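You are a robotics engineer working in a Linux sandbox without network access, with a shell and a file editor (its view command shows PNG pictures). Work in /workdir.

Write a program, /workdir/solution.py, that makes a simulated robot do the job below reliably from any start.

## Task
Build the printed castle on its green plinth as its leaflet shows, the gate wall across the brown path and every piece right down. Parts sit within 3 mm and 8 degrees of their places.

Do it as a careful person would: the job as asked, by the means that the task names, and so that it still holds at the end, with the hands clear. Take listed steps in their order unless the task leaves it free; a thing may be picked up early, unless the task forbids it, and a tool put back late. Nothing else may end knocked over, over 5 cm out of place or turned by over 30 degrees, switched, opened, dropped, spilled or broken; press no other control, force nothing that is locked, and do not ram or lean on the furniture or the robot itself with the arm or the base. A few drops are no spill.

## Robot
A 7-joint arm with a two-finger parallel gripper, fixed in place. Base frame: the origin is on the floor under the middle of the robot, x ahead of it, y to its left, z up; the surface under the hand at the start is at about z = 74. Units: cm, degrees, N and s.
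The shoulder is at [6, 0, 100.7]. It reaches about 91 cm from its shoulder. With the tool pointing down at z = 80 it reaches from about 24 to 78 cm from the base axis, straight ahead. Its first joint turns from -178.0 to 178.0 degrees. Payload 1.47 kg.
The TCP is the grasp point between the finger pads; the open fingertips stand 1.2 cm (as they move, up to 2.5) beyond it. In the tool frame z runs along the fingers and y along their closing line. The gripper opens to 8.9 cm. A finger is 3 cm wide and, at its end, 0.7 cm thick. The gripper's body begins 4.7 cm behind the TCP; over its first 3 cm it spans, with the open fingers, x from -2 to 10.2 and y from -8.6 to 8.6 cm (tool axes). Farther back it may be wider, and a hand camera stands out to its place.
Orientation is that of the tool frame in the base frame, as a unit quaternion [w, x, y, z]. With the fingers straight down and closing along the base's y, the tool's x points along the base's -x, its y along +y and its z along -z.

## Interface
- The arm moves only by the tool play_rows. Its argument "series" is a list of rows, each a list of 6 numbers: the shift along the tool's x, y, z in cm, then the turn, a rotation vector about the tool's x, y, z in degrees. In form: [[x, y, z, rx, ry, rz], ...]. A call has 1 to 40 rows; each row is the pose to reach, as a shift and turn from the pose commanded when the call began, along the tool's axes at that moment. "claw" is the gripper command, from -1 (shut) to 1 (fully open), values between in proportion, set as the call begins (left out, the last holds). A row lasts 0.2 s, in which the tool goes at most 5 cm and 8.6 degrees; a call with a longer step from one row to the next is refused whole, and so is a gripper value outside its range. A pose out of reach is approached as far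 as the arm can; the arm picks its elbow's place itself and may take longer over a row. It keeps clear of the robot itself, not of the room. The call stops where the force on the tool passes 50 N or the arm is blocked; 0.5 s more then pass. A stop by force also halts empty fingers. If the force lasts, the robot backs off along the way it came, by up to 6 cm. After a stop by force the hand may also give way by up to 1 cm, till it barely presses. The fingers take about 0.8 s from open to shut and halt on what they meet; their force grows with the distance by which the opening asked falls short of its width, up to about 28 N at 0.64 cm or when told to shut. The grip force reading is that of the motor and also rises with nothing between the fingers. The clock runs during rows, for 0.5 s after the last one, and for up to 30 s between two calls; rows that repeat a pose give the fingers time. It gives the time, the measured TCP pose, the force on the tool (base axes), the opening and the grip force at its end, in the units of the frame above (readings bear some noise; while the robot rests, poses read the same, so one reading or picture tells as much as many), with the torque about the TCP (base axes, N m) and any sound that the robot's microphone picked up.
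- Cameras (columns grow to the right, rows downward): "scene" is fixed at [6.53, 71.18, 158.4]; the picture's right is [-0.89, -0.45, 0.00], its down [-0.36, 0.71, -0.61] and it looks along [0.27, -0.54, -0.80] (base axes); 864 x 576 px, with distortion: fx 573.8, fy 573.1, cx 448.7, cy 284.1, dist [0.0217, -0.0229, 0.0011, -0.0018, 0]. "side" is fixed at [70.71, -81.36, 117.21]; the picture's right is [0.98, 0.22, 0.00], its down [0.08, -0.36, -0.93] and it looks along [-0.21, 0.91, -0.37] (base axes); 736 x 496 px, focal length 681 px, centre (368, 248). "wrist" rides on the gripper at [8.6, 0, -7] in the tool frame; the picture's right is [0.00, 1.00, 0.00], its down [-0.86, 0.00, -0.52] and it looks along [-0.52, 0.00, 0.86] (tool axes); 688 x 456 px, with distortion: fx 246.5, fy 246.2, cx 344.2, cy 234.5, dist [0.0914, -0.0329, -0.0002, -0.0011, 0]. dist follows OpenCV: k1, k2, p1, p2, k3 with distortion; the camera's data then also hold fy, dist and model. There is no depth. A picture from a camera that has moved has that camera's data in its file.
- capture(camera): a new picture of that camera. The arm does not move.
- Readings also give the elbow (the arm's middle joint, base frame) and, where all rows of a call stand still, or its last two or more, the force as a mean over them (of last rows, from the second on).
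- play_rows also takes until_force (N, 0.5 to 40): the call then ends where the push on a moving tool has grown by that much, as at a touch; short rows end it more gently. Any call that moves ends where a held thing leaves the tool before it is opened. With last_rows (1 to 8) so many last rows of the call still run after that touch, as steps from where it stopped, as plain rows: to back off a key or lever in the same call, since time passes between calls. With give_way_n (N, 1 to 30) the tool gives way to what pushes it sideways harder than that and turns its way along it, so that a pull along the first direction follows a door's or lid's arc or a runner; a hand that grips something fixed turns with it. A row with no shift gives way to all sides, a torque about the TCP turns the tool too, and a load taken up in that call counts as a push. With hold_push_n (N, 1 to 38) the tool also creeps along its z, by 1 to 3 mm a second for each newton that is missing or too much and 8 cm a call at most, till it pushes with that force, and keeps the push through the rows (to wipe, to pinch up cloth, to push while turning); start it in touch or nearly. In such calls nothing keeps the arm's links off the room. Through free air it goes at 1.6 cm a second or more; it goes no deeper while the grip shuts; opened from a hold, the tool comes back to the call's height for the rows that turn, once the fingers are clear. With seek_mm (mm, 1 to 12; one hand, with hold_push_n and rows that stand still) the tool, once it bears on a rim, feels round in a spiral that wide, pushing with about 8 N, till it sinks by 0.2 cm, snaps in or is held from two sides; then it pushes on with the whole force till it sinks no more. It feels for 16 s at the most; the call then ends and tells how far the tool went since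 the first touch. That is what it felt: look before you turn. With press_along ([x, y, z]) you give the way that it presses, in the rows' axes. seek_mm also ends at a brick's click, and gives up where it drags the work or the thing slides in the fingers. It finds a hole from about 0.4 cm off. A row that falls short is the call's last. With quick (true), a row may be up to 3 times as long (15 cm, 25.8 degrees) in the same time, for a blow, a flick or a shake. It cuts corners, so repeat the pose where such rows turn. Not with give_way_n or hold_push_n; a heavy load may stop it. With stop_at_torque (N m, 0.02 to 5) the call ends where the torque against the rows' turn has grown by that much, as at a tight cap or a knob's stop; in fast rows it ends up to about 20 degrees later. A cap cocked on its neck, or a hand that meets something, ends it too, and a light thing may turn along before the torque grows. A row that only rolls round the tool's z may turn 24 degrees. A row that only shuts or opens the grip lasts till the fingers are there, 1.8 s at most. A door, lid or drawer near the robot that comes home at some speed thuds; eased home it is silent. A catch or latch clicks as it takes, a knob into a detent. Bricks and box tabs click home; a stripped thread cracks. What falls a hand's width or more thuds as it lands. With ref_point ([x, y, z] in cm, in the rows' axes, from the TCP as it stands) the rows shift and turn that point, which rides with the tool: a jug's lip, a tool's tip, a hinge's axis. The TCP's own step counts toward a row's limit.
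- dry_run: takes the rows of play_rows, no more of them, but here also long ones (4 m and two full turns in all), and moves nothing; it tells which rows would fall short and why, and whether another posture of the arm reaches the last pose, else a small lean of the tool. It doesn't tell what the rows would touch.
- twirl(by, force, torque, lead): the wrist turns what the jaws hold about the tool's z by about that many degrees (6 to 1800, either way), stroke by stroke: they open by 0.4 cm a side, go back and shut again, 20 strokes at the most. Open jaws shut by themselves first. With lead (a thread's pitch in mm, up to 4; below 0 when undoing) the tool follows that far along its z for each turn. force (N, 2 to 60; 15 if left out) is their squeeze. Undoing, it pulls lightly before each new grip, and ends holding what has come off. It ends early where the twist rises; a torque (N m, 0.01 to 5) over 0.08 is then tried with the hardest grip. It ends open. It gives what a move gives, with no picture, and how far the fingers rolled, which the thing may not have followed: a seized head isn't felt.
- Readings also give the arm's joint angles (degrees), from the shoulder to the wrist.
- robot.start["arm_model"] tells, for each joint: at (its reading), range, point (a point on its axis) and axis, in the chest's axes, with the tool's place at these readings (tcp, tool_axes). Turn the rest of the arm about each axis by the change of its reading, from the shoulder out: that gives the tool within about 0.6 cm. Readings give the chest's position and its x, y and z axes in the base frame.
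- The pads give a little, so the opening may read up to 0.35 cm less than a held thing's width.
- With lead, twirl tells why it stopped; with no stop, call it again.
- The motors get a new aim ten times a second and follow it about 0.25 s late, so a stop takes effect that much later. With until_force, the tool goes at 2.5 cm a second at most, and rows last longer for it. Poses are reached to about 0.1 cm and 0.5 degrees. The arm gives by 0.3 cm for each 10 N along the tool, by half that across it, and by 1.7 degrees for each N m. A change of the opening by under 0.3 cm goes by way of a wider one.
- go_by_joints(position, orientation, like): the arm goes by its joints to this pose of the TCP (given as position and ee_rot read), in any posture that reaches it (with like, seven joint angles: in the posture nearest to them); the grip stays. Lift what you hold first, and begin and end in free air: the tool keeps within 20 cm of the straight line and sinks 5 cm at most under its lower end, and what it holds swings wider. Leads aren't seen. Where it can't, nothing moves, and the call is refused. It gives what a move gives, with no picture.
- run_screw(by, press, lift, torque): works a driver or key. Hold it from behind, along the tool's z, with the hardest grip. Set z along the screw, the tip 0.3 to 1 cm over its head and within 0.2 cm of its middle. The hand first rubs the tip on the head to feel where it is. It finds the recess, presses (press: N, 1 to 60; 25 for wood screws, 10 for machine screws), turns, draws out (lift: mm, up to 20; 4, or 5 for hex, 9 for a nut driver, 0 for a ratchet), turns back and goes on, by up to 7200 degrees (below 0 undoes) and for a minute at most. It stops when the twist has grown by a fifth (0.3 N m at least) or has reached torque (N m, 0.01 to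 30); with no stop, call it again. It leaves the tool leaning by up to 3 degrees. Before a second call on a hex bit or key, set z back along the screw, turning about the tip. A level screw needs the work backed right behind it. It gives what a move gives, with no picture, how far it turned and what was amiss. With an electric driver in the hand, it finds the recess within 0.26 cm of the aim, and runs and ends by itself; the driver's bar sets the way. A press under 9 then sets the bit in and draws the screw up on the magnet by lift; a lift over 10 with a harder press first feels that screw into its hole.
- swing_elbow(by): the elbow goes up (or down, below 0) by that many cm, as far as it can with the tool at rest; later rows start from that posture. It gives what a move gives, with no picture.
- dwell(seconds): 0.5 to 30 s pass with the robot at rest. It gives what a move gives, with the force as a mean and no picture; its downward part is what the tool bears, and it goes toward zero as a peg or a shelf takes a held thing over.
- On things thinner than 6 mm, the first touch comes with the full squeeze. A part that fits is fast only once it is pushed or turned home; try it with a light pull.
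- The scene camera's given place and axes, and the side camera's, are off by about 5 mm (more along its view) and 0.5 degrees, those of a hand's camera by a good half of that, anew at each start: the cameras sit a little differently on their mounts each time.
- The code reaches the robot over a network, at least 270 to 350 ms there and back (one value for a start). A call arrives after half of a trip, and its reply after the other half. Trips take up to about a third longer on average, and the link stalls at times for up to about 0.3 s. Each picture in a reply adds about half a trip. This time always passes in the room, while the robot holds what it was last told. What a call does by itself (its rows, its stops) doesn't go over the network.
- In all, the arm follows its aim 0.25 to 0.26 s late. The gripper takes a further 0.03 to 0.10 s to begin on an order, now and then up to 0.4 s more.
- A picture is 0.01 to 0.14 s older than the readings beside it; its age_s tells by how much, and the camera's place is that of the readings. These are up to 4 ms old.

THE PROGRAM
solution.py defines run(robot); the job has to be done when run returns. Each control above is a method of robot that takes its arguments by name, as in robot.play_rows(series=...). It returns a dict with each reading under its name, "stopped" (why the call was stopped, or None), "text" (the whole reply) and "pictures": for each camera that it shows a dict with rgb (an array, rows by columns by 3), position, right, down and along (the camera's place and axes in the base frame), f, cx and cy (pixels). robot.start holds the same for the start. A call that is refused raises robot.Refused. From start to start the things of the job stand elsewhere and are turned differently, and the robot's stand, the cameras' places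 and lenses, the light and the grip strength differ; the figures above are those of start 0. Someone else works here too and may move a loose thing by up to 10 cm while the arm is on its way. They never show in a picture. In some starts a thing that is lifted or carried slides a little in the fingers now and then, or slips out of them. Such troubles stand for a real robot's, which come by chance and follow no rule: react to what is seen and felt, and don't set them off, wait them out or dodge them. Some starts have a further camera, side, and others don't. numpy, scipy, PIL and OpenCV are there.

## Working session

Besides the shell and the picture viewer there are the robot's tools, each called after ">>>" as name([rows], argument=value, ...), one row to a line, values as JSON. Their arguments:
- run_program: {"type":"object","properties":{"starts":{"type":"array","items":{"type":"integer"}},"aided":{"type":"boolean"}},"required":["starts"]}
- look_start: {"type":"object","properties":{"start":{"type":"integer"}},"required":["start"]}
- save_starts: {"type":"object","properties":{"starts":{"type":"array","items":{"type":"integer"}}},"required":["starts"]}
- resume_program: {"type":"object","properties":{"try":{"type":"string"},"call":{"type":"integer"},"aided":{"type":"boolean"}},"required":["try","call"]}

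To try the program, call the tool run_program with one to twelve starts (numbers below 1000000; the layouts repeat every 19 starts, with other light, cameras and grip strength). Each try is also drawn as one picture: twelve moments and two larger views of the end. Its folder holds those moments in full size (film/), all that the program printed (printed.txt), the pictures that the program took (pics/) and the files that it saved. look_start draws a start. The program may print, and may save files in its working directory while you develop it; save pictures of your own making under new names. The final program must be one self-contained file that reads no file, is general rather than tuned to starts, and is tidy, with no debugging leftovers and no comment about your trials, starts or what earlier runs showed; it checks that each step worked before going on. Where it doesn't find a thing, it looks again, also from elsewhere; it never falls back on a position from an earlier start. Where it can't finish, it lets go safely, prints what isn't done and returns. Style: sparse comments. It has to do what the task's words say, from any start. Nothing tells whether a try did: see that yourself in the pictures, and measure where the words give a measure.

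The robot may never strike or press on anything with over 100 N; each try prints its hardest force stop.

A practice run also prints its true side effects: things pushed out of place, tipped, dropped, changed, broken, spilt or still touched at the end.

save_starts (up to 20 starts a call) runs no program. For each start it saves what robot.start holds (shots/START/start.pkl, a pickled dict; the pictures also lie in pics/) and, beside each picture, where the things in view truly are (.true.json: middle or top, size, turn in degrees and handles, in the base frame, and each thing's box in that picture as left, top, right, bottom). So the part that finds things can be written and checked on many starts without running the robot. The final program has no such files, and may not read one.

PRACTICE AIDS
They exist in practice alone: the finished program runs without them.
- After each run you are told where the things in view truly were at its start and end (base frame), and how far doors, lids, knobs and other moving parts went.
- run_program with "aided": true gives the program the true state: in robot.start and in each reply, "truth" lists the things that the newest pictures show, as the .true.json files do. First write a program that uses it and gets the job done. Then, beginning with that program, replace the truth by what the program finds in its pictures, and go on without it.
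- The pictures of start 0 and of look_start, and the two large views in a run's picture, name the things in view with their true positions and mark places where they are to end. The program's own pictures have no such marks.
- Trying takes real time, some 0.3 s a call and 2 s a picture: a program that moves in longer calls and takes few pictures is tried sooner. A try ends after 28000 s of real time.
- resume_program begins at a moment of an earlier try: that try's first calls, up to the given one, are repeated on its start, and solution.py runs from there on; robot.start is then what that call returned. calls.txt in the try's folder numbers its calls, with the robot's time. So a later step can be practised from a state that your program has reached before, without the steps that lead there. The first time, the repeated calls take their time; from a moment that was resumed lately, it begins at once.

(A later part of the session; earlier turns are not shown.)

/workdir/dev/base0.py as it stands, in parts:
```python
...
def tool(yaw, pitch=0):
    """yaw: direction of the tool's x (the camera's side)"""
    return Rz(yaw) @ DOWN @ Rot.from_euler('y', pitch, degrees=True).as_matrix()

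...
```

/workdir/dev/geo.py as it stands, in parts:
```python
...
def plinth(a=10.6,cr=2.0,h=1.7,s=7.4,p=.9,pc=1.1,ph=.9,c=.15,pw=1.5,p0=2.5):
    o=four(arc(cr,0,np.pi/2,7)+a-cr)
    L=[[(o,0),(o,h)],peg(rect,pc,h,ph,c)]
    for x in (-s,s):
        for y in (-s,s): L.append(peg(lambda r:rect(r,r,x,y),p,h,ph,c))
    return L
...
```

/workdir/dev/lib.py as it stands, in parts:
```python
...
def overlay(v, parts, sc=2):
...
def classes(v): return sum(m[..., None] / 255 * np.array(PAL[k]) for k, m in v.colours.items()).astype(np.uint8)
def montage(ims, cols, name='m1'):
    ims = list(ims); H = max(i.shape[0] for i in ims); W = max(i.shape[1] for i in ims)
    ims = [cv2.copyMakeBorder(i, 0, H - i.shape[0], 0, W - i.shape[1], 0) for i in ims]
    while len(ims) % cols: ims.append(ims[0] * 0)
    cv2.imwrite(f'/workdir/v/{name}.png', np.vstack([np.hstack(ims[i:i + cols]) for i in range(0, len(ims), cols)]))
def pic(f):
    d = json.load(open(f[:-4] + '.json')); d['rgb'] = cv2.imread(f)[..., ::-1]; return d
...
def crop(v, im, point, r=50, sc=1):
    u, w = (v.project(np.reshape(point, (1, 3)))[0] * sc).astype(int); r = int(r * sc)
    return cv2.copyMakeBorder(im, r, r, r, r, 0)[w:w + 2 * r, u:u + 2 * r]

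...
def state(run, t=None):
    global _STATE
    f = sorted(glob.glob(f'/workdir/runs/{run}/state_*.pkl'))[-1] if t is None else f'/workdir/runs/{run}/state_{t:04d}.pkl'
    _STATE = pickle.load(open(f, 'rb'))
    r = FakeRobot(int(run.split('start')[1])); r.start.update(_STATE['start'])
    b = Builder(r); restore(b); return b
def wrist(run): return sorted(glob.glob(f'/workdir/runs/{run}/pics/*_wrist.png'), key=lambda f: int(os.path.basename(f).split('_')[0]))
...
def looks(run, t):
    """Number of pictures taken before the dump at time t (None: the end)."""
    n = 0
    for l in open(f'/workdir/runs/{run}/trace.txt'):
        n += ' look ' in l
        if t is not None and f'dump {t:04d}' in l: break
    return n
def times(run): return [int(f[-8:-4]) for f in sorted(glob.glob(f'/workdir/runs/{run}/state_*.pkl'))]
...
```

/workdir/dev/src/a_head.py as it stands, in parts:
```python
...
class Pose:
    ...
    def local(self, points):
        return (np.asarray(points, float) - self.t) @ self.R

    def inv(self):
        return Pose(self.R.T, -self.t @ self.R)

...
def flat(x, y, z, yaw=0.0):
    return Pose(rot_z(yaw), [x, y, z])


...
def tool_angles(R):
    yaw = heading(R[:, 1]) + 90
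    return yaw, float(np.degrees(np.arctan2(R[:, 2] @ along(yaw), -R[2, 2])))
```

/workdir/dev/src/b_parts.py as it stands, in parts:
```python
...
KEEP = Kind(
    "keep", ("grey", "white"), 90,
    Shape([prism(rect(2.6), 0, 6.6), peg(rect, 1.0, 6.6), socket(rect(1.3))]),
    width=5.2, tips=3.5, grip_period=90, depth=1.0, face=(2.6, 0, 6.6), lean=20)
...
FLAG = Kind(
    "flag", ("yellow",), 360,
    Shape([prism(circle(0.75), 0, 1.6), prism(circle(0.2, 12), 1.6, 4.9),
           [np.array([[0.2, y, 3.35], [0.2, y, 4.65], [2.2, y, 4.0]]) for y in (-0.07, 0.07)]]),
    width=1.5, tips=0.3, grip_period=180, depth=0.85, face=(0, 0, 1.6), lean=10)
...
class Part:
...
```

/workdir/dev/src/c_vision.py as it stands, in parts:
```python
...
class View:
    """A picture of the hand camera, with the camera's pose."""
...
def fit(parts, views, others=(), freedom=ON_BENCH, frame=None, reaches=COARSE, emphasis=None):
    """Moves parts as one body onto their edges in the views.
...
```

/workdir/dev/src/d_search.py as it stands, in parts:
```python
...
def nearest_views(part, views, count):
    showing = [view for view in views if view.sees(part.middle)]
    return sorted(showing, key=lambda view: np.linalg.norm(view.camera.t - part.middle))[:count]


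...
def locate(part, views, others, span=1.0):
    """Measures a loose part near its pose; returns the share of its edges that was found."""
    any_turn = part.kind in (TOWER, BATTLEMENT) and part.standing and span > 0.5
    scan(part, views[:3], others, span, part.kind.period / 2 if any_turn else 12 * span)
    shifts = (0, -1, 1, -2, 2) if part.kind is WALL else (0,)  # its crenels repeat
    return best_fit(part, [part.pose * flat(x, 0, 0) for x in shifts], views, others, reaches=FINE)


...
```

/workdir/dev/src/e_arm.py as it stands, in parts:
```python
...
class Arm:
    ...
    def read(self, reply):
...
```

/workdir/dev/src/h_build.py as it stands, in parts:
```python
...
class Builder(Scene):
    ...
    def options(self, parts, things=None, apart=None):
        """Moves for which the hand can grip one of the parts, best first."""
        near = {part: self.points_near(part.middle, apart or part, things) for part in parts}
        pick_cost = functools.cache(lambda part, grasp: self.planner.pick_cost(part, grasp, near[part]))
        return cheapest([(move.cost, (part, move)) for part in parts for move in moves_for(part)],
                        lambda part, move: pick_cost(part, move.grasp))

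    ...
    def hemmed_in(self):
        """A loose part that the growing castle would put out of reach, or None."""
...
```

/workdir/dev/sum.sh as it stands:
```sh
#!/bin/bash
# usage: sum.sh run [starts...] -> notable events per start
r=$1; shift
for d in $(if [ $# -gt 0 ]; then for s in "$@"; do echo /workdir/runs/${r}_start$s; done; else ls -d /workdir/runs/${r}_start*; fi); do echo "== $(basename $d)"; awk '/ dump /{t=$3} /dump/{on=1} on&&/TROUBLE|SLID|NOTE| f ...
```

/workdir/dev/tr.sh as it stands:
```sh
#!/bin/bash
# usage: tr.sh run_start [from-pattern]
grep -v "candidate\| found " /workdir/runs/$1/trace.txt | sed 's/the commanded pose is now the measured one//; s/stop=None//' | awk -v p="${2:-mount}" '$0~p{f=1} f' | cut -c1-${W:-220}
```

```bash
cd /workdir && W=150 dev/sum.sh 013 | awk '{k=$0; sub(/^ *[0-9]+ /,"",k); if(!(k in seen)) print; seen[k]=1}'
```

```text
== 013_start101
== 013_start102
0000 found turret <34.4 43.7 74.0 yaw 88.3 tilt 0.0> 0.0
0000 found turret <41.4 59.9 74.0 yaw 91.9 tilt 0.0> 0.0
0000 found turret <26.1 54.1 74.0 yaw 8.6 tilt 0.0> 0.0
0000 found tower <37.1 53.9 74.0 yaw 32.8 tilt 0.0> 0.0
0000 found tower <17.7 50.1 74.0 yaw 9.6 tilt 0.0> 0.0
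0000 found turret <38.7 24.1 74.0 yaw 21.6 tilt 0.0> 0.0
0000 found tower <48.7 49.0 74.0 yaw 28.2 tilt 0.0> 0.0
0000 found storey <77.0 -10.8 74.0 yaw 64.5 tilt 0.0> 0.0
0000 found tower <39.6 74.9 74.0 yaw -47.2 tilt 0.0> 0.0
0000 found roof <61.9 3.2 74.0 yaw 62.5 tilt 0.0> 0.0
0000 found wall <77.6 25.6 74.0 yaw 173.9 tilt 0.0> -0.1
0000 found battlement <41.6 38.2 74.0 yaw 42.4 tilt 0.0> 0.0
0000 found wall <50.0 12.5 74.0 yaw 99.3 tilt 0.0> 0.4
0000 found battlement <29.4 37.4 74.0 yaw 8.9 tilt 0.0> 0.0
0000 found wall <69.3 11.4 74.0 yaw 139.1 tilt 0.0> -0.1
0000 found wall <64.7 10.4 74.0 yaw 139.7 tilt 0.0> -0.2
0000 found battlement <54.6 62.5 74.0 yaw 27.4 tilt 0.0> 0.0
0000 found battlement <28.2 66.6 74.0 yaw -5.3 tilt 0.0> 0.0
0000 found keep <90.6 8.4 74.0 yaw 96.3 tilt 0.0> 0.0
0000 found flag <71.5 16.8 74.0 yaw -74.5 tilt 0.0> 0.0
0217 move tower <39.6 74.9 74.0 yaw -47.2 tilt 0.0> 0 1.2 [42.7 30.0] [110.0 30.0] <13.0 51.8 74.0 yaw 20.0 tilt 0.0>
0441 move keep <90.6 8.4 74.0 yaw 96.3 tilt 0.0> 0 1.6 [6.2 40.0] [130.0 40.0] <12.3 51.8 74.0 yaw -140.0 tilt 0.0>
0913 held flag 0.7 [0.1, 0.0, -0.1] [-0.0, -0.2, -0.1] SLID
== 013_start103
0000 found turret <17.6 59.5 74.0 yaw 22.9 tilt 0.0> 0.0
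0000 found turret <1.5 47.2 74.0 yaw -19.4 tilt 0.0> 0.0
0000 found turret <29.4 23.4 74.0 yaw 2.0 tilt 0.0> 0.0
0000 found turret <6.5 62.3 74.0 yaw 23.2 tilt 0.0> 0.0
0000 found tower <31.6 50.4 74.0 yaw -21.1 tilt 0.0> 0.0
0000 found wall <56.9 20.8 74.0 yaw 143.4 tilt 0.0> -0.2
0000 found roof <51.7 14.7 74.0 yaw 27.8 tilt 0.0> 0.0
0000 found wall <61.2 5.5 74.0 yaw 58.9 tilt 0.0> -0.3
0000 found tower <34.4 71.8 74.0 yaw -13.2 tilt 0.0> 0.0
0000 found tower <17.9 68.7 74.0 yaw 55.9 tilt 0.0> 0.0
0000 found storey <70.3 18.4 74.0 yaw 16.0 tilt 0.0> 0.0
0000 found tower <16.4 38.1 74.0 yaw 28.2 tilt 0.0> 0.0
0000 found battlement <24.2 43.6 74.0 yaw 12.5 tilt 0.0> 0.0
0000 found battlement <9.2 52.4 74.0 yaw 15.4 tilt 0.0> 0.0
0000 found battlement <11.8 44.3 74.0 yaw 0.4 tilt 0.0> 0.0
0000 found keep <81.0 38.7 74.0 yaw 92.4 tilt 0.0> 0.0
0000 found wall <41.9 6.9 74.0 yaw 33.8 tilt 0.0> 0.4
0000 found battlement <26.7 56.0 74.0 yaw -5.7 tilt 0.0> 0.0
0000 found flag <63.5 -5.6 74.0 yaw -33.5 tilt 0.0> 0.0
0000 found wall <61.4 25.3 74.0 yaw 155.0 tilt 0.0> -0.2
0416 move keep <81.0 38.7 74.0 yaw 92.4 tilt 0.0> 0 4.5 [62.4 50.0] [80.0 50.0] <53.6 0.7 74.0 yaw 80.0 tilt 0.0>
0580 held battlement 0.7 [0.1, 0.0, -0.2] [0.0, -0.2, 0.3] SLID
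0692 held turret 0.9 [0.2, 0.0, -0.0] [0.0, 1.0, 0.0] SLID
0692 stuck turret [0 0]
== 013_start104
0000 found turret <47.9 65.1 74.0 yaw 94.6 tilt 0.0> 0.0
0000 found wall <71.5 22.3 74.0 yaw 79.7 tilt 0.0> -0.3
0000 found turret <31.9 25.9 74.0 yaw 14.4 tilt 0.0> 0.0
0000 found tower <59.9 44.3 74.0 yaw -4.1 tilt 0.0> 0.0
0000 found turret <35.2 37.9 74.0 yaw 23.4 tilt 0.0> 0.0
0000 found tower <40.3 55.1 74.0 yaw -12.2 tilt 0.0> 0.0
0000 found turret <18.9 49.9 74.0 yaw 34.2 tilt 0.0> 0.0
0000 found wall <57.4 0.8 74.0 yaw 68.7 tilt 0.0> -0.3
0000 found roof <77.1 -1.9 74.0 yaw 73.5 tilt 0.0> 0.0
0000 found tower <25.3 31.5 74.0 yaw -3.8 tilt 0.0> 0.0
0000 found tower <15.3 42.2 74.0 yaw -1.8 tilt 0.0> 0.0
0000 found wall <60.9 13.0 74.0 yaw 111.1 tilt 0.0> -0.3
0000 found storey <72.6 7.2 74.0 yaw 9.4 tilt 0.0> 0.0
0000 found keep <88.3 14.2 74.0 yaw 66.1 tilt 0.0> 0.0
0000 found battlement <4.7 52.0 74.0 yaw 9.1 tilt 0.0> 0.0
0000 found battlement <27.5 42.2 74.0 yaw 13.9 tilt 0.0> 0.0
0000 found battlement <35.4 48.4 74.0 yaw 6.9 tilt 0.0> 0.0
0000 found battlement <27.9 62.4 74.0 yaw -10.2 tilt 0.0> 0.0
0000 found wall <39.6 14.1 74.0 yaw 159.2 tilt 0.0> 0.4
0000 found flag <64.5 -3.1 74.0 yaw 117.6 tilt 0.0> 0.0
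0277 held wall 0.7 [-0.0, 0.0, 0.2] [-0.0, 0.0, 0.0] SLID
0315 stuck wall [0 0]
0315 held wall 0.8 [0.0, 0.0, 0.4] [-0.1, -0.1, -0.0] SLID
0368 !slip wall <57.3 0.8 84.3 yaw 68.9 tilt 0.3>
0387 found wall <57.3 1.5 74.7 yaw 57.2 tilt 90.0> -0.3
0409 move wall <57.3 1.5 74.7 yaw 57.2 tilt 90.0> 1 12.5 [237.1 -26.0] [80.0 64.0] <56.8 4.4 79.8 yaw 170.0 tilt 90.0>
0482 move wall <56.8 4.4 79.8 yaw 170.0 tilt 90.0> 0 2.2 [170.0 -50.0] [60.0 40.0] <54.3 4.9 74.0 yaw 60.0 tilt 0.0>
0616 move keep <88.3 14.2 74.0 yaw 66.1 tilt 0.0> 0 2.0 [-23.8 50.0] [70.0 50.0] <54.3 4.9 74.0 yaw 160.0 tilt 0.0>
0661 held keep 0.8 [-0.0, -0.0, 0.6] [0.2, -0.6, -0.2] SLID
0878 held turret 0.8 [0.1, 0.0, 0.3] [-0.1, 5.7, -0.0] SLID
0878 held turret 0.8 [0.0, -0.0, 0.3] [0.3, 0.4, 0.0] SLID
0878 held turret 0.8 [-0.0, -0.0, -0.0] [0.1, -4.4, -0.0] SLID
1040 held roof 0.7 [0.0, 0.0, -0.2] [-0.0, -4.6, -0.1] SLID
1040 stuck roof [0 0]
1040 stuck roof [0.2 0]
1040 stuck roof [-0.1 0.1]
1040 stuck roof [-0.1 -0.1]
1040 stuck roof [-0.2 0]
1040 stuck roof [0.1 0.2]
1040 stuck roof [0.1 -0.2]
1040 !the roof doesn't go down
== 013_start13
0000 found turret <9.9 66.1 74.0 yaw 89.3 tilt 0.0> 0.0
0000 found turret <19.5 36.3 74.0 yaw 67.2 tilt 0.0> 0.0
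0000 found turret <9.4 41.0 74.0 yaw 50.4 tilt 0.0> 0.0
0000 found turret <27.8 62.6 74.0 yaw 42.1 tilt 0.0> 0.0
0000 found tower <27.5 46.9 74.0 yaw 68.1 tilt 0.0> 0.0
0000 found wall <53.4 22.7 74.0 yaw 72.9 tilt 0.0> -0.3
0000 found storey <80.5 26.7 74.0 yaw 63.8 tilt 0.0> 0.0
0000 found tower <31.2 70.1 74.0 yaw 33.6 tilt 0.0> 0.0
0000 found roof <53.1 -0.7 74.0 yaw 35.6 tilt 0.0> 0.0
0000 found battlement <23.5 28.0 74.0 yaw 18.3 tilt 0.0> 0.0
0000 found wall <45.8 13.8 74.0 yaw 134.7 tilt 0.0> -0.2
0000 found tower <32.7 12.4 74.0 yaw 35.7 tilt 0.0> 0.0
0000 found tower <24.2 72.7 74.0 yaw 55.1 tilt 0.0> 0.0
0000 found battlement <36.3 57.4 74.0 yaw 2.2 tilt 0.0> 0.0
0000 found wall <64.5 23.2 74.0 yaw 62.8 tilt 0.0> -0.3
0000 found battlement <4.7 46.2 74.0 yaw -20.7 tilt 0.0> 0.0
0000 found battlement <17.2 55.4 74.0 yaw 23.8 tilt 0.0> 0.0
0000 found keep <60.7 30.5 74.0 yaw 44.2 tilt 0.0> 0.0
0000 found wall <45.5 6.2 74.0 yaw 121.7 tilt 0.0> 0.4
0000 found flag <72.7 5.9 74.0 yaw -139.5 tilt 0.0> 0.0
0523 held battlement 0.7 [0.0, 0.0, 0.7] [-3.3, -0.0, 0.4] SLID
0755 !slip turret <27.3 54.0 91.3 yaw 74.8 tilt 0.7>
0778 found turret <22.5 51.9 76.6 yaw -89.6 tilt 114.6> 0.0
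0811 move turret <22.5 51.9 76.6 yaw -89.6 tilt 114.6> 0 5.5 [-85.0 -33.7] [-20.0 56.8] <20.9 48.0 74.7 yaw -8.2 tilt 24.0>
0857 found turret <20.3 48.4 74.0 yaw -104.6 tilt 0.0> 0.0
0931 move storey <80.5 26.7 74.0 yaw 63.8 tilt 0.0> 0 1.2 [63.8 30.0] [60.0 30.0] <54.3 17.5 74.0 yaw 60.0 tilt 0.0>
0963 held storey 0.8 [0.0, 0.0, 0.4] [-0.4, -1.0, -0.1] SLID
1043 held flag 0.8 [0.3, -0.0, 0.2] [-0.1, 14.8, 0.3] SLID
1043 held flag 0.8 [-0.3, 0.0, -0.1] [0.1, -12.6, 0.8] SLID
1043 stuck flag [0 0]
1043 held flag 0.8 [-0.7, -0.0, 1.3] [0.2, 6.3, 0.2] SLID
1043 doubt flag
1094 gone flag <40.1 35.4 90.0 yaw -41.9 tilt 0.0>
1094 found flag <39.4 43.4 76.3 yaw 155.9 tilt 90.0> 0.0
1124 !the flag can't be gripped
== 013_start14
0000 found turret <63.1 38.4 74.0 yaw -28.6 tilt 0.0> 0.0
0000 found turret <26.7 46.5 74.0 yaw 33.0 tilt 0.0> 0.0
0000 found tower <35.2 43.5 74.0 yaw 7.3 tilt 0.0> 0.0
0000 found turret <20.8 56.2 74.0 yaw 88.7 tilt 0.0> 0.0
0000 found turret <25.7 68.3 74.0 yaw 86.9 tilt 0.0> 0.0
0000 found tower <45.9 47.8 74.0 yaw -13.8 tilt 0.0> 0.0
0000 found tower <23.8 33.4 74.0 yaw 24.2 tilt 0.0> 0.0
0000 found roof <67.5 28.4 74.0 yaw 81.0 tilt 0.0> 0.0
0000 found tower <44.8 56.8 74.0 yaw -42.4 tilt 0.0> 0.0
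0000 found wall <55.7 8.8 74.0 yaw 146.6 tilt 0.0> -0.2
0000 found storey <73.7 0.6 74.0 yaw 70.9 tilt 0.0> 0.0
0000 found battlement <14.7 46.4 74.0 yaw 35.7 tilt 0.0> 0.0
0000 found battlement <37.6 62.3 74.0 yaw -1.7 tilt 0.0> 0.0
0000 found wall <48.7 7.0 74.0 yaw 123.7 tilt 0.0> 0.4
0000 found battlement <32.0 54.9 74.0 yaw 29.2 tilt 0.0> 0.0
0000 found wall <59.2 18.0 74.0 yaw 9.5 tilt 0.0> -0.2
0000 found wall <75.9 19.9 74.0 yaw 31.9 tilt 0.0> -0.2
0000 found battlement <13.7 64.2 74.0 yaw 15.5 tilt 0.0> 0.0
0000 found keep <67.2 12.3 74.0 yaw 14.8 tilt 0.0> 0.0
0000 found flag <37.7 15.4 74.0 yaw 130.9 tilt 0.0> 0.0
0215 !the tower wasn't where it had been
0224 found tower <39.7 51.5 74.0 yaw 42.3 tilt 0.0> 0.0
== 013_start15
== 013_start16
0000 found turret <41.4 50.6 74.0 yaw 66.6 tilt 0.0> 0.0
0000 found turret <39.5 60.2 74.0 yaw 88.8 tilt 0.0> 0.0
0000 found tower <47.5 56.3 74.0 yaw -47.2 tilt 0.0> 0.0
0000 found tower <62.9 30.7 74.0 yaw 21.1 tilt 0.0> 0.0
0000 found turret <21.4 47.9 74.0 yaw 130.1 tilt 0.0> 0.0
0000 found wall <70.0 4.4 74.0 yaw 114.5 tilt 0.0> -0.2
0000 found roof <81.4 -12.8 74.0 yaw 58.9 tilt 0.0> 0.0
0000 found turret <23.1 39.4 74.0 yaw 52.7 tilt 0.0> 0.0
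0000 found wall <59.9 -6.4 74.0 yaw 131.5 tilt 0.0> -0.1
0000 found tower <32.8 31.7 74.0 yaw 19.9 tilt 0.0> 0.0
0000 found tower <39.0 7.0 74.0 yaw -5.3 tilt 0.0> 0.0
0000 found storey <84.2 -2.4 74.0 yaw 69.0 tilt 0.0> 0.0
0000 found keep <88.2 13.1 74.0 yaw 66.8 tilt 0.0> 0.0
0000 found wall <66.4 -2.8 74.0 yaw 144.9 tilt 0.0> -0.1
0000 found battlement <30.5 20.8 74.0 yaw 28.2 tilt 0.0> 0.0
0000 found battlement <13.0 32.3 74.0 yaw 38.2 tilt 0.0> 0.0
0000 found battlement <33.6 46.4 74.0 yaw 26.3 tilt 0.0> 0.0
0000 found wall <61.0 -14.7 74.0 yaw 140.6 tilt 0.0> 0.3
0000 found flag <76.6 -17.4 74.0 yaw 66.4 tilt 0.0> 0.0
0000 found battlement <47.2 43.2 74.0 yaw -2.1 tilt 0.0> 0.0
0195 found tower <36.6 27.4 74.0 yaw -168.4 tilt 0.0> 0.0
0456 move keep <88.2 13.1 74.0 yaw 66.8 tilt 0.0> 0 2.8 [-8.1 40.0] [30.0 40.0] <58.5 -8.4 74.0 yaw 120.0 tilt 0.0>
0867 move roof <81.4 -12.8 74.0 yaw 58.9 tilt 0.0> 0 2.4 [43.8 30.0] [20.0 30.0] <58.5 -8.4 74.0 yaw 20.0 tilt 0.0>
0931 move flag <76.6 -17.4 74.0 yaw 66.4 tilt 0.0> 0 1.6 [51.3 10.0] [0.0 10.0] <58.5 -8.4 74.0 yaw 0.0 tilt 0.0>
== 013_start17
== 013_start18
0000 found tower <44.9 60.5 74.0 yaw -37.5 tilt 0.0> 0.0
0000 found wall <63.9 6.7 74.0 yaw 143.6 tilt 0.0> -0.1
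0000 found turret <23.8 40.6 74.0 yaw 44.5 tilt 0.0> 0.0
0000 found turret <29.5 63.2 74.0 yaw 119.1 tilt 0.0> 0.0
0000 found wall <60.8 2.0 74.0 yaw 124.3 tilt 0.0> -0.0
0000 found turret <27.5 46.3 74.0 yaw -1.1 tilt 0.0> 0.0
0000 found wall <77.6 15.0 74.0 yaw 54.9 tilt 0.0> -0.3
0000 found turret <11.4 44.2 74.0 yaw 122.7 tilt 0.0> 0.0
0000 found storey <67.3 -11.2 74.0 yaw -8.4 tilt 0.0> 0.0
0000 found roof <78.8 2.0 74.0 yaw 59.0 tilt 0.0> 0.0
0000 found tower <31.4 17.4 74.0 yaw -21.4 tilt 0.0> 0.0
0000 found wall <50.5 2.5 74.0 yaw 109.9 tilt 0.0> 0.3
0000 found tower <18.5 53.4 74.0 yaw 20.6 tilt 0.0> 0.0
0000 found tower <18.2 32.0 74.0 yaw -19.5 tilt 0.0> 0.0
0000 found battlement <7.8 37.4 74.0 yaw 7.6 tilt 0.0> 0.0
0000 found battlement <48.6 48.1 74.0 yaw -4.5 tilt 0.0> 0.0
0000 found battlement <35.7 37.6 74.0 yaw 12.5 tilt 0.0> 0.0
0000 found battlement <30.1 29.7 74.0 yaw 11.0 tilt 0.0> 0.0
0000 found flag <57.7 -1.8 74.0 yaw 115.6 tilt 0.0> 0.0
0095 !the keep isn't to be seen
0865 found keep <87.5 21.1 74.0 yaw 25.6 tilt 0.0> 0.0
1346 move keep <87.5 21.1 74.0 yaw 25.6 tilt 0.0> 0 1.6 [25.5 40.0] [40.0 40.0] <65.5 7.7 74.0 yaw 40.0 tilt 0.0>
1447 held battlement 0.7 [0.1, -0.0, -0.1] [-0.0, 0.3, -0.0] SLID
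== 013_start28
== 013_start30
0000 found wall <57.5 11.1 74.0 yaw 141.8 tilt 0.0> -0.2
0000 found turret <20.9 44.5 74.0 yaw 62.8 tilt 0.0> 0.0
0000 found turret <34.7 53.2 74.0 yaw 36.6 tilt 0.0> 0.0
0000 found tower <31.5 41.6 74.0 yaw 26.3 tilt 0.0> 0.0
0000 found roof <72.6 -4.0 74.0 yaw 91.5 tilt 0.0> 0.0
0000 found turret <5.9 48.6 74.0 yaw 92.6 tilt 0.0> 0.0
0000 found tower <28.7 32.3 74.0 yaw 15.6 tilt 0.0> 0.0
0000 found wall <66.6 13.3 74.0 yaw 109.0 tilt 0.0> -0.2
0000 found storey <85.6 17.9 74.0 yaw -5.5 tilt 0.0> 0.0
0000 found keep <88.0 7.0 74.0 yaw 41.2 tilt 0.0> 0.0
0000 found tower <33.8 23.0 74.0 yaw 27.7 tilt 0.0> 0.0
0000 found battlement <46.2 11.5 74.0 yaw 34.9 tilt 0.0> 0.0
0000 found wall <55.5 1.6 74.0 yaw 109.6 tilt 0.0> 0.4
0000 found wall <69.5 24.9 74.0 yaw 178.7 tilt 0.0> -0.2
0000 found turret <27.4 47.4 74.0 yaw 33.1 tilt 0.0> 0.0
0000 found tower <10.8 40.7 74.0 yaw 41.0 tilt 0.0> 0.0
0000 found battlement <22.2 36.4 74.0 yaw 0.2 tilt 0.0> 0.0
0000 found battlement <45.2 54.4 74.0 yaw 39.0 tilt 0.0> 0.0
0000 found battlement <25.3 67.4 74.0 yaw 6.9 tilt 0.0> 0.0
0000 found flag <63.7 -3.4 74.0 yaw -3.4 tilt 0.0> 0.0
0407 move keep <88.0 7.0 74.0 yaw 41.2 tilt 0.0> 0 1.6 [41.1 40.0] [40.0 40.0] <64.1 9.8 74.0 yaw 40.0 tilt 0.0>
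0785 move storey <85.6 17.9 74.0 yaw -5.5 tilt 0.0> 0 1.2 [-5.4 30.0] [40.0 30.0] <57.8 7.7 74.0 yaw 40.0 tilt 0.0>
0894 held flag 0.4 [-1.1, -0.0, 1.0] [0.0, -10.6, 0.8] SLID
0894 held flag 0.4 [0.2, -0.0, 0.7] [0.6, -4.8, 1.4] SLID
0894 !the flag can't be lined up with its seat
0918 held flag 0.4 [-0.4, -0.0, 0.3] [0.6, 1.0, -2.0] SLID
0933 found flag <31.0 43.7 74.0 yaw 12.0 tilt 0.0> 0.0
```

View /workdir/runs/013_start14/film.png

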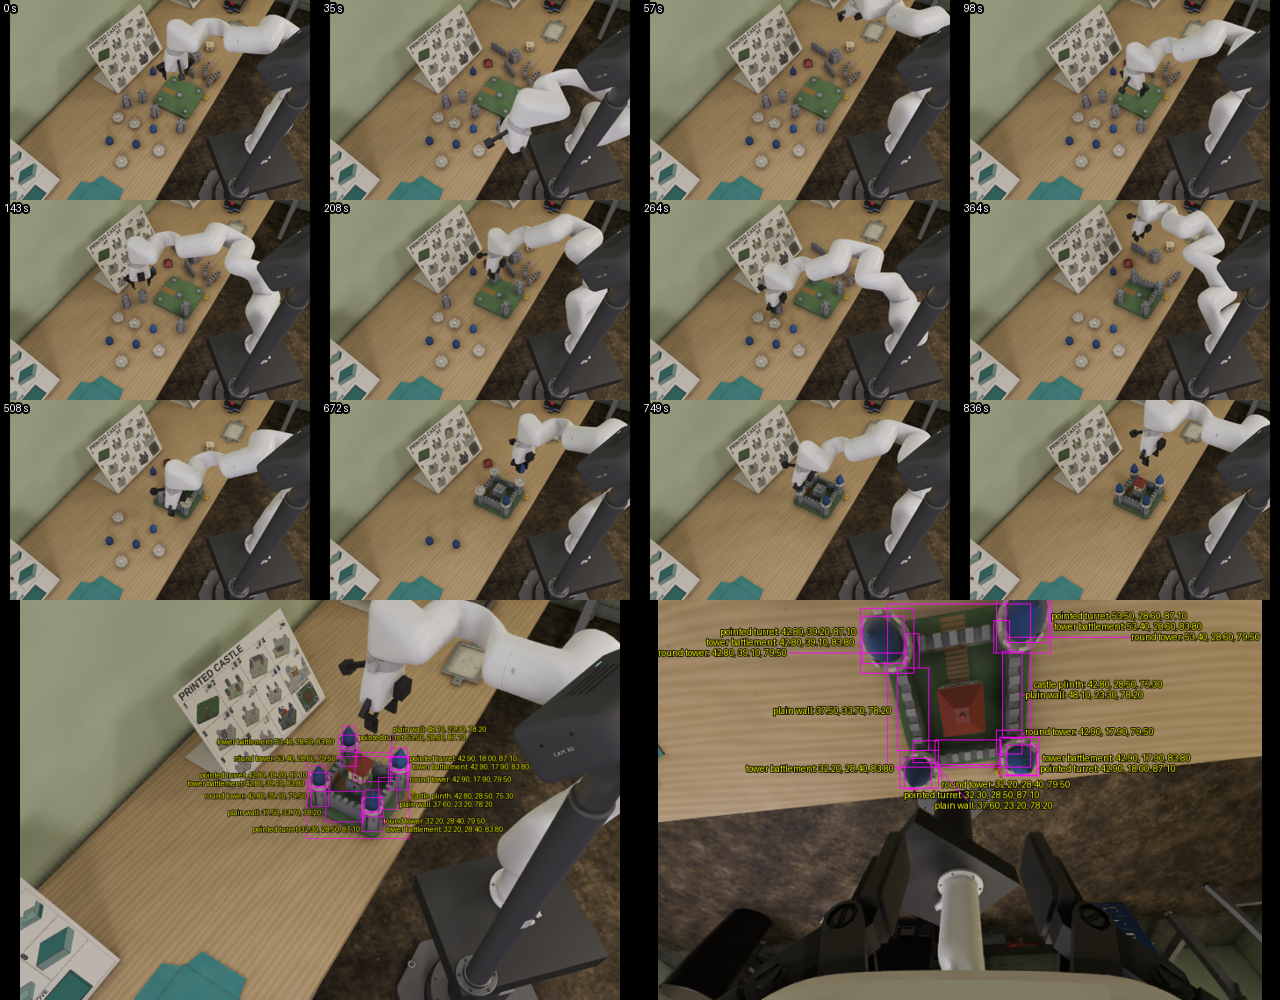

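```bash
cd /workdir && sed -i 's|/dump/{on=1}|/ dump /{if(n++)on=1}|' dev/sum.sh && W=170 dev/tr.sh 013_start13 "dump 1043" | sed 's/q=\[[^]]*\]//' | head -52
```

```text
2784 dump 1043
2784 STEP flag 8.86 <72.73 5.90 74.00 yaw -139.5 tilt 0.0> [180.00 0.00] 3.70
2786 play 3 [40.29, 35.51, 95.85] [0.17, 0.01, 0.06] {} t=1046.2 F=[0.3, -0.3, 0.6] op=6.45 g=0   
2790 play 16 [72.73, 5.9, 86.5] [-0.06, 0.1, 0.05] {'claw': -0.16572717023675299} t=1050.5 F=[-0.5, 0.7, 0.3] op=3.76 g=0   ['mean force: [0.
2792 play 3 [72.73, 5.9, 83.9] [-0.12, -0.01, 0.01] {} t=1052.1 F=[0.0, -0.2, -0.6] op=3.76 g=0   
2794 look <72.56 5.92 83.78 yaw 40.5 tilt 179.8>
2794 confirm flag 0.76 [-0.0, 0.01, -0.0] -2.39
2798 play 3 [72.73, 5.91, 76.8] [0.09, -0.13, 0.02] {'until_force': 5} t=1056.9 F=[-0.4, 0.1, 0.8] op=3.76 g=0   
2800 look <72.75 5.80 76.67 yaw 38.0 tilt 179.6>
2800 confirm flag 0.80 [-0.02, -0.03, -0.0] 3.20
2800 miss [-0.02, 0.08, 0.13]
2803 play 3 [72.75, 5.8, 76.67] [0.09, -0.04, 0.16] {'claw': -1.0} t=1059.6 F=[-0.9, -0.5, 0.1] op=1.47 g=28   ['mean force: [-0.11, 0.16, 0.
2806 look <72.79 5.76 76.67 yaw 38.1 tilt 179.8>
2806 gripped 0.75 [0.0, -0.0, -0.0] [0.02, -0.0, 0.89]
2806 held flag 0.82 [0.34, -0.0, 0.21] [-0.19, 14.88, 0.34] SLID
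2823 play 39 [40.27, 35.43, 96.02] [-0.09, -0.02, -0.03] {} t=1069.2 F=[0.0, -1.3, -1.5] op=1.47 g=28   ['mean force: [-0.47, 0.01, -0.17]'
2826 look <40.16 35.41 95.84 yaw 137.3 tilt 179.7>
2826 held flag 0.80 [-0.31, 0.01, -0.19] [0.15, -12.69, 0.88] SLID
2826 castle <40.21 35.48 74.00 yaw -41.8 tilt 0.0> 0.73 0.88 121
2826 error [0.25, -0.07, 3.43] [-0.14, -12.86, -0.92]
2834 play 3 [40.43, 35.27, 93.65] [0.0, -0.09, 0.2] {} t=1072.8 F=[1.3, 0.7, 2.3] op=1.47 g=27   
2838 look <40.38 35.19 93.68 yaw 137.9 tilt 167.5>
2838 held flag 0.80 [0.06, 0.01, -0.08] [-0.02, -0.93, 0.42] 
2839 castle <40.20 35.46 74.00 yaw -41.8 tilt 0.0> 0.72 0.88 237
2839 error [-0.03, -0.07, 1.38] [-0.14, -1.08, -0.68]
2851 play 2 [40.48, 35.19, 93.54] [0.03, -0.04, 0.29] {} t=1075.5 F=[-0.5, -2.1, 6.0] op=1.47 g=28   
2854 look <40.49 35.17 93.68 yaw 139.1 tilt 166.3>
2854 held flag 0.79 [0.03, -0.0, -0.03] [0.04, -0.42, 0.44] 
2855 castle <40.21 35.46 74.00 yaw -41.8 tilt 0.0> 0.71 0.86 235
2855 error [-0.01, -0.03, 1.43] [-0.25, -0.35, 0.03]
2867 play 2 [40.52, 35.17, 92.03] [0.05, -0.02, 0.95] {'until_force': 4} t=1078.5 F=[0.2, -0.1, -0.5] op=1.47 g=28  stop=stopped in row 1:
2867 push 4 [0.05, -0.02, 0.73] [0.2, -0.1, -0.5]
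2876 play 2 [40.52, 35.17, 91.91] [0.13, 0.01, 1.02] {'until_force': 8} t=1080.1 F=[-0.2, -1.6, 0.0] op=1.47 g=28  stop=stopped in row 2: 
2876 push 8 [0.13, 0.01, 0.68] [-0.2, -1.6, 0.0]
2886 play 2 [40.52, 35.17, 91.79] [0.21, 0.09, 0.98] {'until_force': 12} t=1081.8 F=[0.1, 0.0, 0.5] op=1.47 g=28  stop=stopped in row 2: t
2886 push 12 [0.21, 0.09, 0.52] [0.1, 0.0, 0.5]
2886 NOTE stuck flag [0 0]
2893 play 2 [40.73, 35.26, 93.5] [0.13, -0.11, 0.1] {} t=1084.0 F=[0.5, -0.3, -0.2] op=1.47 g=28   
2898 play 2 [40.52, 35.17, 93.5] [-0.07, -0.02, 0.0] {} t=1085.4 F=[1.8, -0.2, -0.7] op=1.47 g=28   
2902 look <40.42 35.20 93.35 yaw 138.8 tilt 166.2>
2902 held flag 0.80 [-0.71, -0.05, 1.3] [0.21, 6.37, 0.22] SLID
2902 castle <40.21 35.47 74.00 yaw -41.8 tilt 0.0> 0.73 0.88 236
2902 error [0.33, -0.09, -0.37] [-0.51, 6.15, -0.35]
2910 play 2 [39.92, 35.72, 94.95] [-0.05, 0.05, 0.17] {} t=1088.1 F=[0.9, 0.0, 0.2] op=1.47 g=28   
2912 look <39.90 35.77 94.95 yaw 139.4 tilt 172.4>
2912 held flag 0.70 [-0.02, -0.01, 0.03] [0.16, 0.41, -0.08] 
2912 castle <40.21 35.46 74.00 yaw -41.8 tilt 0.0> 0.71 0.86 238
2912 error [-0.03, 0.02, 1.21] [-0.13, 0.32, 0.29]
2916 play 2 [39.89, 35.74, 93.51] [0.06, 0.06, 0.19] {'until_force': 4} t=1091.3 F=[0.1, 0.4, 0.4] op=1.47 g=28   
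2916 push 4 [0.06, 0.06, -0.03] [0.1, 0.4, 0.4]
2919 play 3 [39.95, 35.8, 93.7] [0.0, 0.0, 0.01] {'claw': -0.39797068771138666} t=1093.1 F=[0.3, 0.6, -0.1] op=2.68 g=0   ['mean force: [0.1
2921 play 3 [39.95, 35.8, 98.56] [0.02, -0.02, -0.04] {} t=1094.7 F=[-0.5, 0.3, 0.6] op=2.68 g=0   
```

```bash
cd /workdir && W=170 dev/tr.sh 013_start30 "dump 0894" | sed 's/q=\[[^]]*\]//' | head -24;  W=170 dev/tr.sh 013_start104 "dump 1040" | sed 's/q=\[[^]]*\]//' | head -42
```

```text
2525 dump 0894
2525 STEP flag 7.84 <63.75 -3.47 74.00 yaw -3.4 tilt 0.0> [0.00 0.00] 3.70
2526 play 3 [50.25, 30.7, 95.88] [-0.03, 0.04, 0.01] {} t=897.1 F=[-1.5, 0.2, -0.5] op=6.43 g=0   
2530 play 14 [63.75, -3.47, 86.5] [-0.02, -0.0, -0.03] {'claw': -0.16572717023675299} t=900.9 F=[0.3, 0.2, 0.2] op=3.77 g=0   ['mean force: [
2532 play 3 [63.75, -3.47, 83.9] [0.04, 0.11, -0.09] {} t=902.5 F=[0.7, 0.2, -0.5] op=3.77 g=0   
2534 look <63.80 -3.45 83.76 yaw -3.7 tilt 179.9>
2534 confirm flag 0.66 [-0.02, 0.01, -0.0] -0.92
2539 play 3 [63.73, -3.45, 76.8] [-0.03, 0.02, 0.11] {'until_force': 5} t=907.5 F=[-0.7, -0.8, 0.7] op=3.77 g=0   
2541 look <63.68 -3.48 76.90 yaw -4.1 tilt 179.8>
2541 confirm flag 0.68 [-0.22, -0.37, 0.0] 0.46
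2541 miss [0.15, -0.35, -0.1]
2544 play 3 [63.68, -3.48, 76.9] [0.01, 0.06, 0.02] {'claw': -1.0} t=910.4 F=[0.2, -0.3, 0.4] op=1.60 g=28   ['mean force: [-0.08, 0.2, -0.02
2547 look <63.68 -3.48 76.89 yaw -4.1 tilt 179.8>
2547 gripped 0.33 [-0.06, -0.02, -0.0] [-0.01, -0.01, -0.83]
2547 held flag 0.41 [-1.1, -0.01, 1.03] [0.09, -10.65, 0.82] SLID
2561 play 32 [50.4, 30.63, 96.25] [0.04, 0.04, 0.01] {} t=918.8 F=[0.5, -0.1, 0.2] op=1.60 g=28   ['mean force: [-0.06, 0.21, -0.03]']
2563 look <50.45 30.56 96.24 yaw -41.5 tilt 179.9>
2563 held flag 0.46 [0.26, -0.07, 0.77] [0.67, -4.8, 1.48] SLID
2563 TROUBLE the flag can't be lined up with its seat
2563 dump 0918
2570 play 16 [30.67, 43.61, 93.94] [0.01, 0.14, -0.02] {} t=924.0 F=[0.9, -0.5, 0.6] op=1.60 g=28   ['mean force: [0.02, -0.01, -0.01]']
2575 play 8 [30.67, 43.61, 78.9] [-0.01, -0.06, -0.06] {} t=926.6 F=[-0.3, -0.7, 0.0] op=1.60 g=28   
2577 look <30.65 43.47 78.79 yaw -21.4 tilt 179.9>
2577 held flag 0.42 [-0.45, -0.01, 0.38] [0.6, 1.08, -2.0] SLID
2696 dump 1040
2696 STEP roof 9.33 <77.11 -1.96 74.00 yaw 73.5 tilt 0.0> [270.00 10.00] 7.40
2699 play 3 [49.07, 29.33, 95.12] [0.08, 0.08, 0.11] {} t=1043.1 F=[-0.3, -0.4, 0.3] op=5.86 g=0   
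2703 play 15 [76.94, -1.91, 86.72] [-0.06, -0.09, -0.1] {'claw': 0.668545659526494} t=1047.2 F=[-0.6, 0.7, 0.5] op=7.44 g=0   ['mean force: [0
2705 play 3 [76.94, -1.91, 83.8] [-0.04, 0.03, -0.0] {} t=1048.9 F=[0.1, -0.4, 0.2] op=7.44 g=0   
2707 look <76.93 -1.86 83.78 yaw -16.5 tilt 170.1>
2707 confirm roof 0.72 [-0.08, -0.06, 0.0] 0.64
2711 play 3 [76.85, -1.97, 76.65] [0.09, -0.02, 0.04] {'until_force': 5} t=1053.8 F=[0.5, -0.2, 0.0] op=7.44 g=0   
2713 look <76.93 -1.96 76.64 yaw -16.0 tilt 170.1>
2713 confirm roof 0.56 [-0.06, -0.0, 0.0] 0.02
2713 miss [0.12, -0.05, 0.03]
2717 play 3 [76.93, -1.96, 76.64] [0.0, -0.04, 0.06] {'claw': -1.0} t=1057.3 F=[-0.4, 0.6, 0.0] op=5.20 g=28   ['mean force: [-0.1, 0.11, 0.04
2719 look <76.93 -1.96 76.65 yaw -16.0 tilt 170.1>
2719 gripped 0.57 [0.02, 0.01, -0.01] [0.01, -0.08, 0.25]
2719 held roof 0.59 [0.05, 0.0, 0.1] [-0.11, 3.98, 0.56] 
2734 play 35 [49.13, 29.38, 96.12] [-0.19, 0.01, -0.15] {} t=1066.4 F=[-0.7, -0.4, -0.6] op=5.20 g=28   ['mean force: [-0.46, 0.06, -0.76]']
2739 look <48.95 29.44 95.94 yaw 44.7 tilt 170.2>
2739 held roof 0.70 [0.06, 0.0, -0.22] [-0.06, -4.66, -0.15] SLID
2739 castle <49.15 29.42 74.00 yaw -45.1 tilt 0.0> 0.71 0.92 117
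2739 error [0.14, 0.03, 7.54] [4.82, 0.27, 0.14]
2743 play 4 [48.94, 29.22, 89.63] [0.06, -0.05, 0.16] {} t=1070.3 F=[0.0, 0.0, -1.8] op=5.20 g=28   
2745 look <49.01 29.28 89.76 yaw 44.7 tilt 165.4>
2746 held roof 0.67 [0.06, 0.0, -0.0] [0.1, 0.74, -0.07] 
2746 castle <49.16 29.43 74.00 yaw -45.1 tilt 0.0> 0.62 0.85 210
2746 error [-0.01, -0.14, 1.39] [-0.74, -0.06, 0.23]
2749 play 2 [48.92, 29.21, 89.62] [-0.02, -0.06, 0.02] {} t=1073.2 F=[-0.2, -0.4, -0.6] op=5.20 g=28   
2752 look <48.88 29.25 89.60 yaw 44.2 tilt 166.1>
2752 held roof 0.69 [-0.05, 0.0, 0.02] [-0.03, -0.29, -0.03] 
2753 castle <49.16 29.43 74.00 yaw -45.1 tilt 0.0> 0.62 0.88 212
2753 error [0.06, 0.04, 1.21] [0.2, -0.16, -0.21]
2760 play 2 [48.94, 29.23, 88.18] [0.04, -0.09, 0.65] {'until_force': 4} t=1076.4 F=[0.1, -1.5, 1.2] op=5.20 g=28  stop=stopped in row 2: th
2760 push 4 [0.04, -0.09, 0.43] [0.1, -1.5, 1.2]
2768 play 2 [48.94, 29.23, 88.06] [0.03, -0.06, 0.75] {'until_force': 8} t=1078.0 F=[-1.4, 0.3, 0.5] op=5.20 g=28  stop=stopped in row 2: th
2768 push 8 [0.03, -0.06, 0.41] [-1.4, 0.3, 0.5]
2777 play 2 [48.94, 29.23, 87.94] [0.04, -0.09, 0.87] {'until_force': 12} t=1079.7 F=[-0.9, -0.5, -0.2] op=5.20 g=28  stop=stopped in row 2:
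2777 push 12 [0.04, -0.09, 0.41] [-0.9, -0.5, -0.2]
2777 NOTE stuck roof [0 0]
2783 play 2 [48.98, 29.14, 89.65] [0.03, 0.01, -0.01] {} t=1081.1 F=[0.6, -0.6, -0.7] op=5.20 g=28   
2786 play 2 [48.94, 29.23, 89.65] [0.01, 0.07, -0.03] {} t=1082.6 F=[-0.3, -1.3, -0.9] op=5.20 g=27   
2789 look <48.91 29.38 89.55 yaw 44.5 tilt 165.9>
2789 held roof 0.70 [0.02, -0.0, -0.03] [0.01, -0.49, 0.03] 
2789 castle <49.16 29.42 74.00 yaw -45.1 tilt 0.0> 0.63 0.87 197
```

```bash
cd /workdir && cat > /tmp/t25.py <<'EOF'
exec(open('/workdir/dev/lib.py').read())
ims=[]
for run,t,yaw in (('013_start13',1043,180),('013_start30',894,0),('013_start102',913,None)):
    b=state(run,t); fs=wrist(run)[1+looks(run,t):][:5]
    vs=[View(pic(f),op,b.mount) for f,op in zip(fs,(3.76,3.76,1.47,1.47,1.47))]
    p=[p for p in b.loose if p.kind is FLAG][0]
    locate(p,vs[:1],[],0.5)
    ih=vs[2].tool.inv()*p.pose
    for i,v in enumerate(vs[1:]):
        q=Part(FLAG,p.pose if i<2 else v.tool*ih)
        ims.append(crop(v,overlay(v,[q,v.hand],2),q.middle,85,2))
montage(ims,4)
EOF
python3 /tmp/t25.py
```

```text
(no output)
```

View /workdir/v/m1.png

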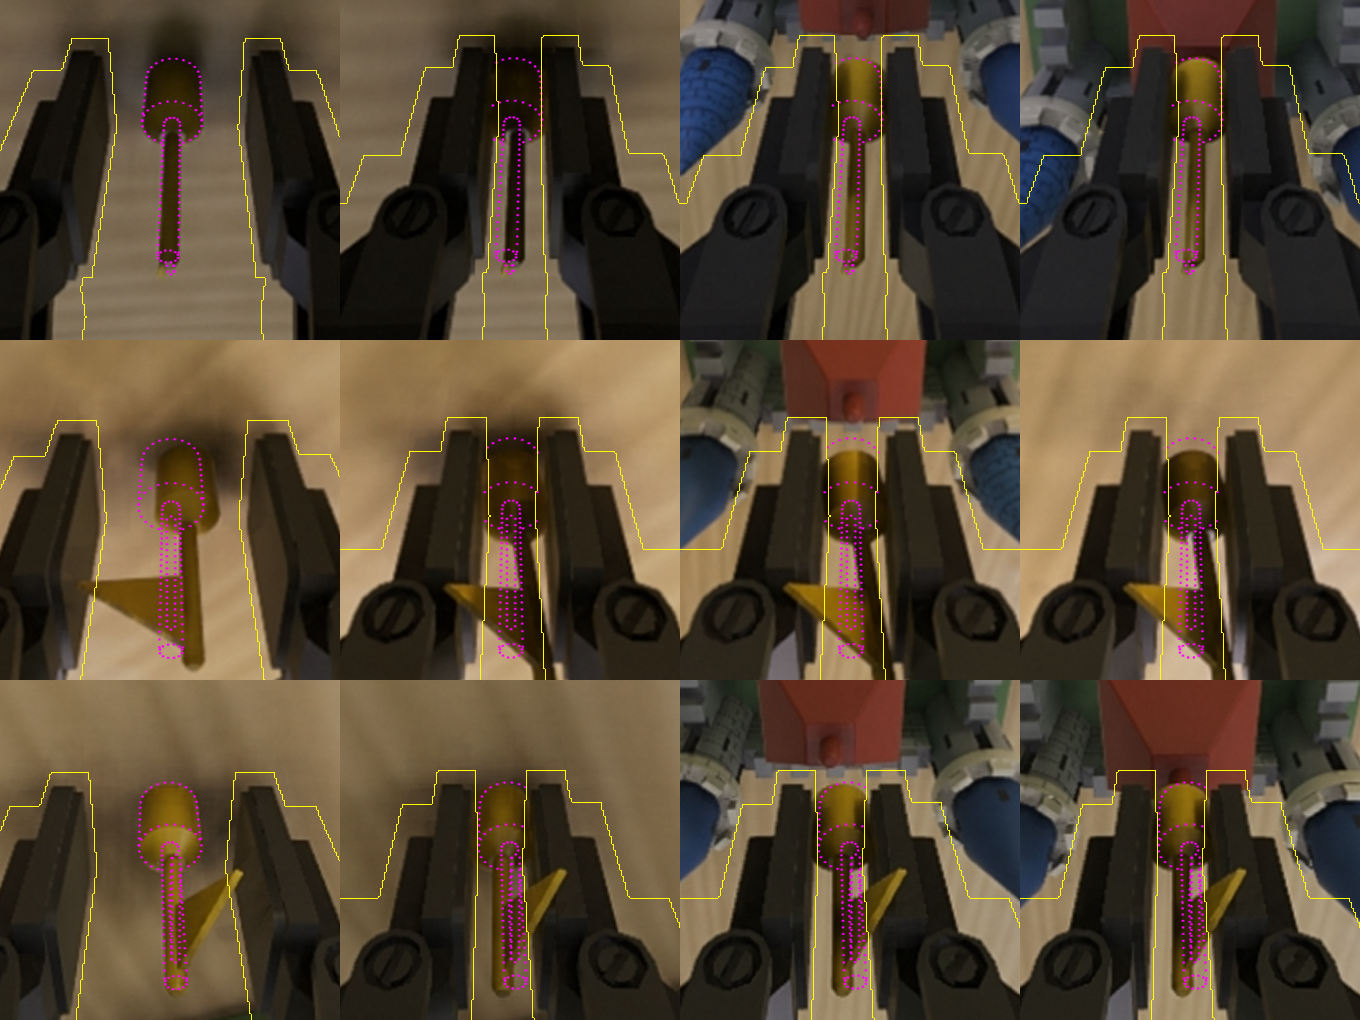

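```bash
cd /workdir && cat > /tmp/t26.py <<'EOF'
exec(open('/workdir/dev/lib.py').read())
run='013_start14'; T=times(run); b=state(run,T[1])
part=[p for p in b.loose if p.kind is FLAG][0]
coming = [Part(slot.kind, b.plinth.pose * slot.pose) for slot in b.slots[:19]]
for more in (b.castle,coming):
    o=next(b.options([part],[b.plinth,*b.fixed,*more]),None)
    print(o and (o[0],tool_angles((part.pose*o[2].grasp.tool).R), o[2].cost))
print(b.hemmed_in().kind.name if b.hemmed_in() else None, b.plinth.pose.local(part.pose.t))
b=state(run); part=b.loose[0]; print(part.pose.t, part.pose.yaw, [o[0] for o in itertools.islice(b.options([part]),3)])
run='013_start18'; T=times(run); b=state(run,T[1]); print(T[:6], b.fixed[0].pose.local([87.5,21.1,74]))
vs=[View(pic(f),8.87,b.mount) for f in wrist(run)[1:1+looks(run,T[1])]]
k=Part(KEEP,flat(87.5,21.1,74,25.6))
vs=nearest_views(k,vs,8)
print([(round(np.linalg.norm(v.camera.t-k.middle)), round(float(fit([Part(KEEP,k.pose)],[v],b.things,(0,)*6,reaches=(2.5,))[1]),2)) for v in vs])
montage([crop(v,overlay(v,[k,*b.fixed],2),k.middle,60,2) for v in vs]+[crop(v,cv2.resize(classes(v),None,fx=2,fy=2),k.middle,60,2) for v in vs],len(vs))
EOF
OMP_NUM_THREADS=1 python3 /tmp/t26.py; grep "candidate keep\|candidate peak keep" runs/013_start18/trace.txt | head -20
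```

```text
None
None
None [-5.63 12.86  0.  ]
[37.79 15.46 74.  ] 130.88691733914308 []
[0, 95, 445, 487, 825, 865] [31.33  0.82  0.  ]
[(45, 0.85), (46, 0.86), (54, 0.9), (56, 0.88)]
 970 candidate keep <87.23 20.99 74.00 yaw 39.2 tilt 0.0> 0.85 0.30 0 0.93
 970 candidate keep <88.50 21.35 74.00 yaw 92.2 tilt 0.0> 0.73 0.17 0 0.83
 971 candidate keep <58.45 64.40 74.00 yaw 47.7 tilt 0.0> 0.62 0.15 0 0.78
 971 candidate keep <16.10 84.80 74.00 yaw 43.6 tilt 0.0> 0.60 0.19 0 0.92
 971 candidate keep <27.54 -18.61 74.00 yaw 14.4 tilt 0.0> 0.60 0.28 0 0.64
 972 candidate keep <80.69 -26.52 74.00 yaw 84.4 tilt 0.0> 0.58 0.17 0 0.72
 972 candidate keep <23.48 93.52 74.00 yaw 93.3 tilt 0.0> 0.56 0.14 0 0.70
 973 candidate keep <81.69 -29.14 74.00 yaw 48.1 tilt 0.0> 0.54 0.17 0 0.84
 973 candidate keep <57.80 62.23 74.00 yaw 47.7 tilt 0.0> 0.51 0.13 0 0.96
 973 candidate keep <86.02 -25.12 74.00 yaw 43.3 tilt 0.0> 0.51 0.14 0 0.75
 973 candidate keep <14.65 86.40 74.00 yaw 42.9 tilt 0.0> 0.50 0.17 0 0.86
 973 candidate keep <21.04 90.98 74.00 yaw 69.6 tilt 0.0> 0.48 0.12 0 0.76
 974 candidate keep <86.98 -33.84 74.00 yaw 33.1 tilt 0.0> 0.46 0.17 0 0.85
 974 candidate keep <5.55 95.47 74.00 yaw 31.3 tilt 0.0> 0.46 0.13 0 0.74
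 974 candidate keep <18.89 87.58 74.00 yaw 45.7 tilt 0.0> 0.46 0.18 0 0.89
 974 candidate keep <14.15 21.16 74.00 yaw -0.8 tilt 0.0> 0.45 0.21 0 0.59
 975 candidate keep <83.06 -30.36 74.00 yaw 48.8 tilt 0.0> 0.45 0.14 0 0.86
 975 candidate keep <93.50 -32.50 74.00 yaw 23.3 tilt 0.0> 0.45 0.12 0 0.58
 975 candidate keep <4.49 30.50 74.00 yaw 0.5 tilt 0.0> 0.44 0.32 0 0.53
 975 candidate keep <54.13 59.76 74.00 yaw 47.0 tilt 0.0> 0.43 0.20 0 0.82
```

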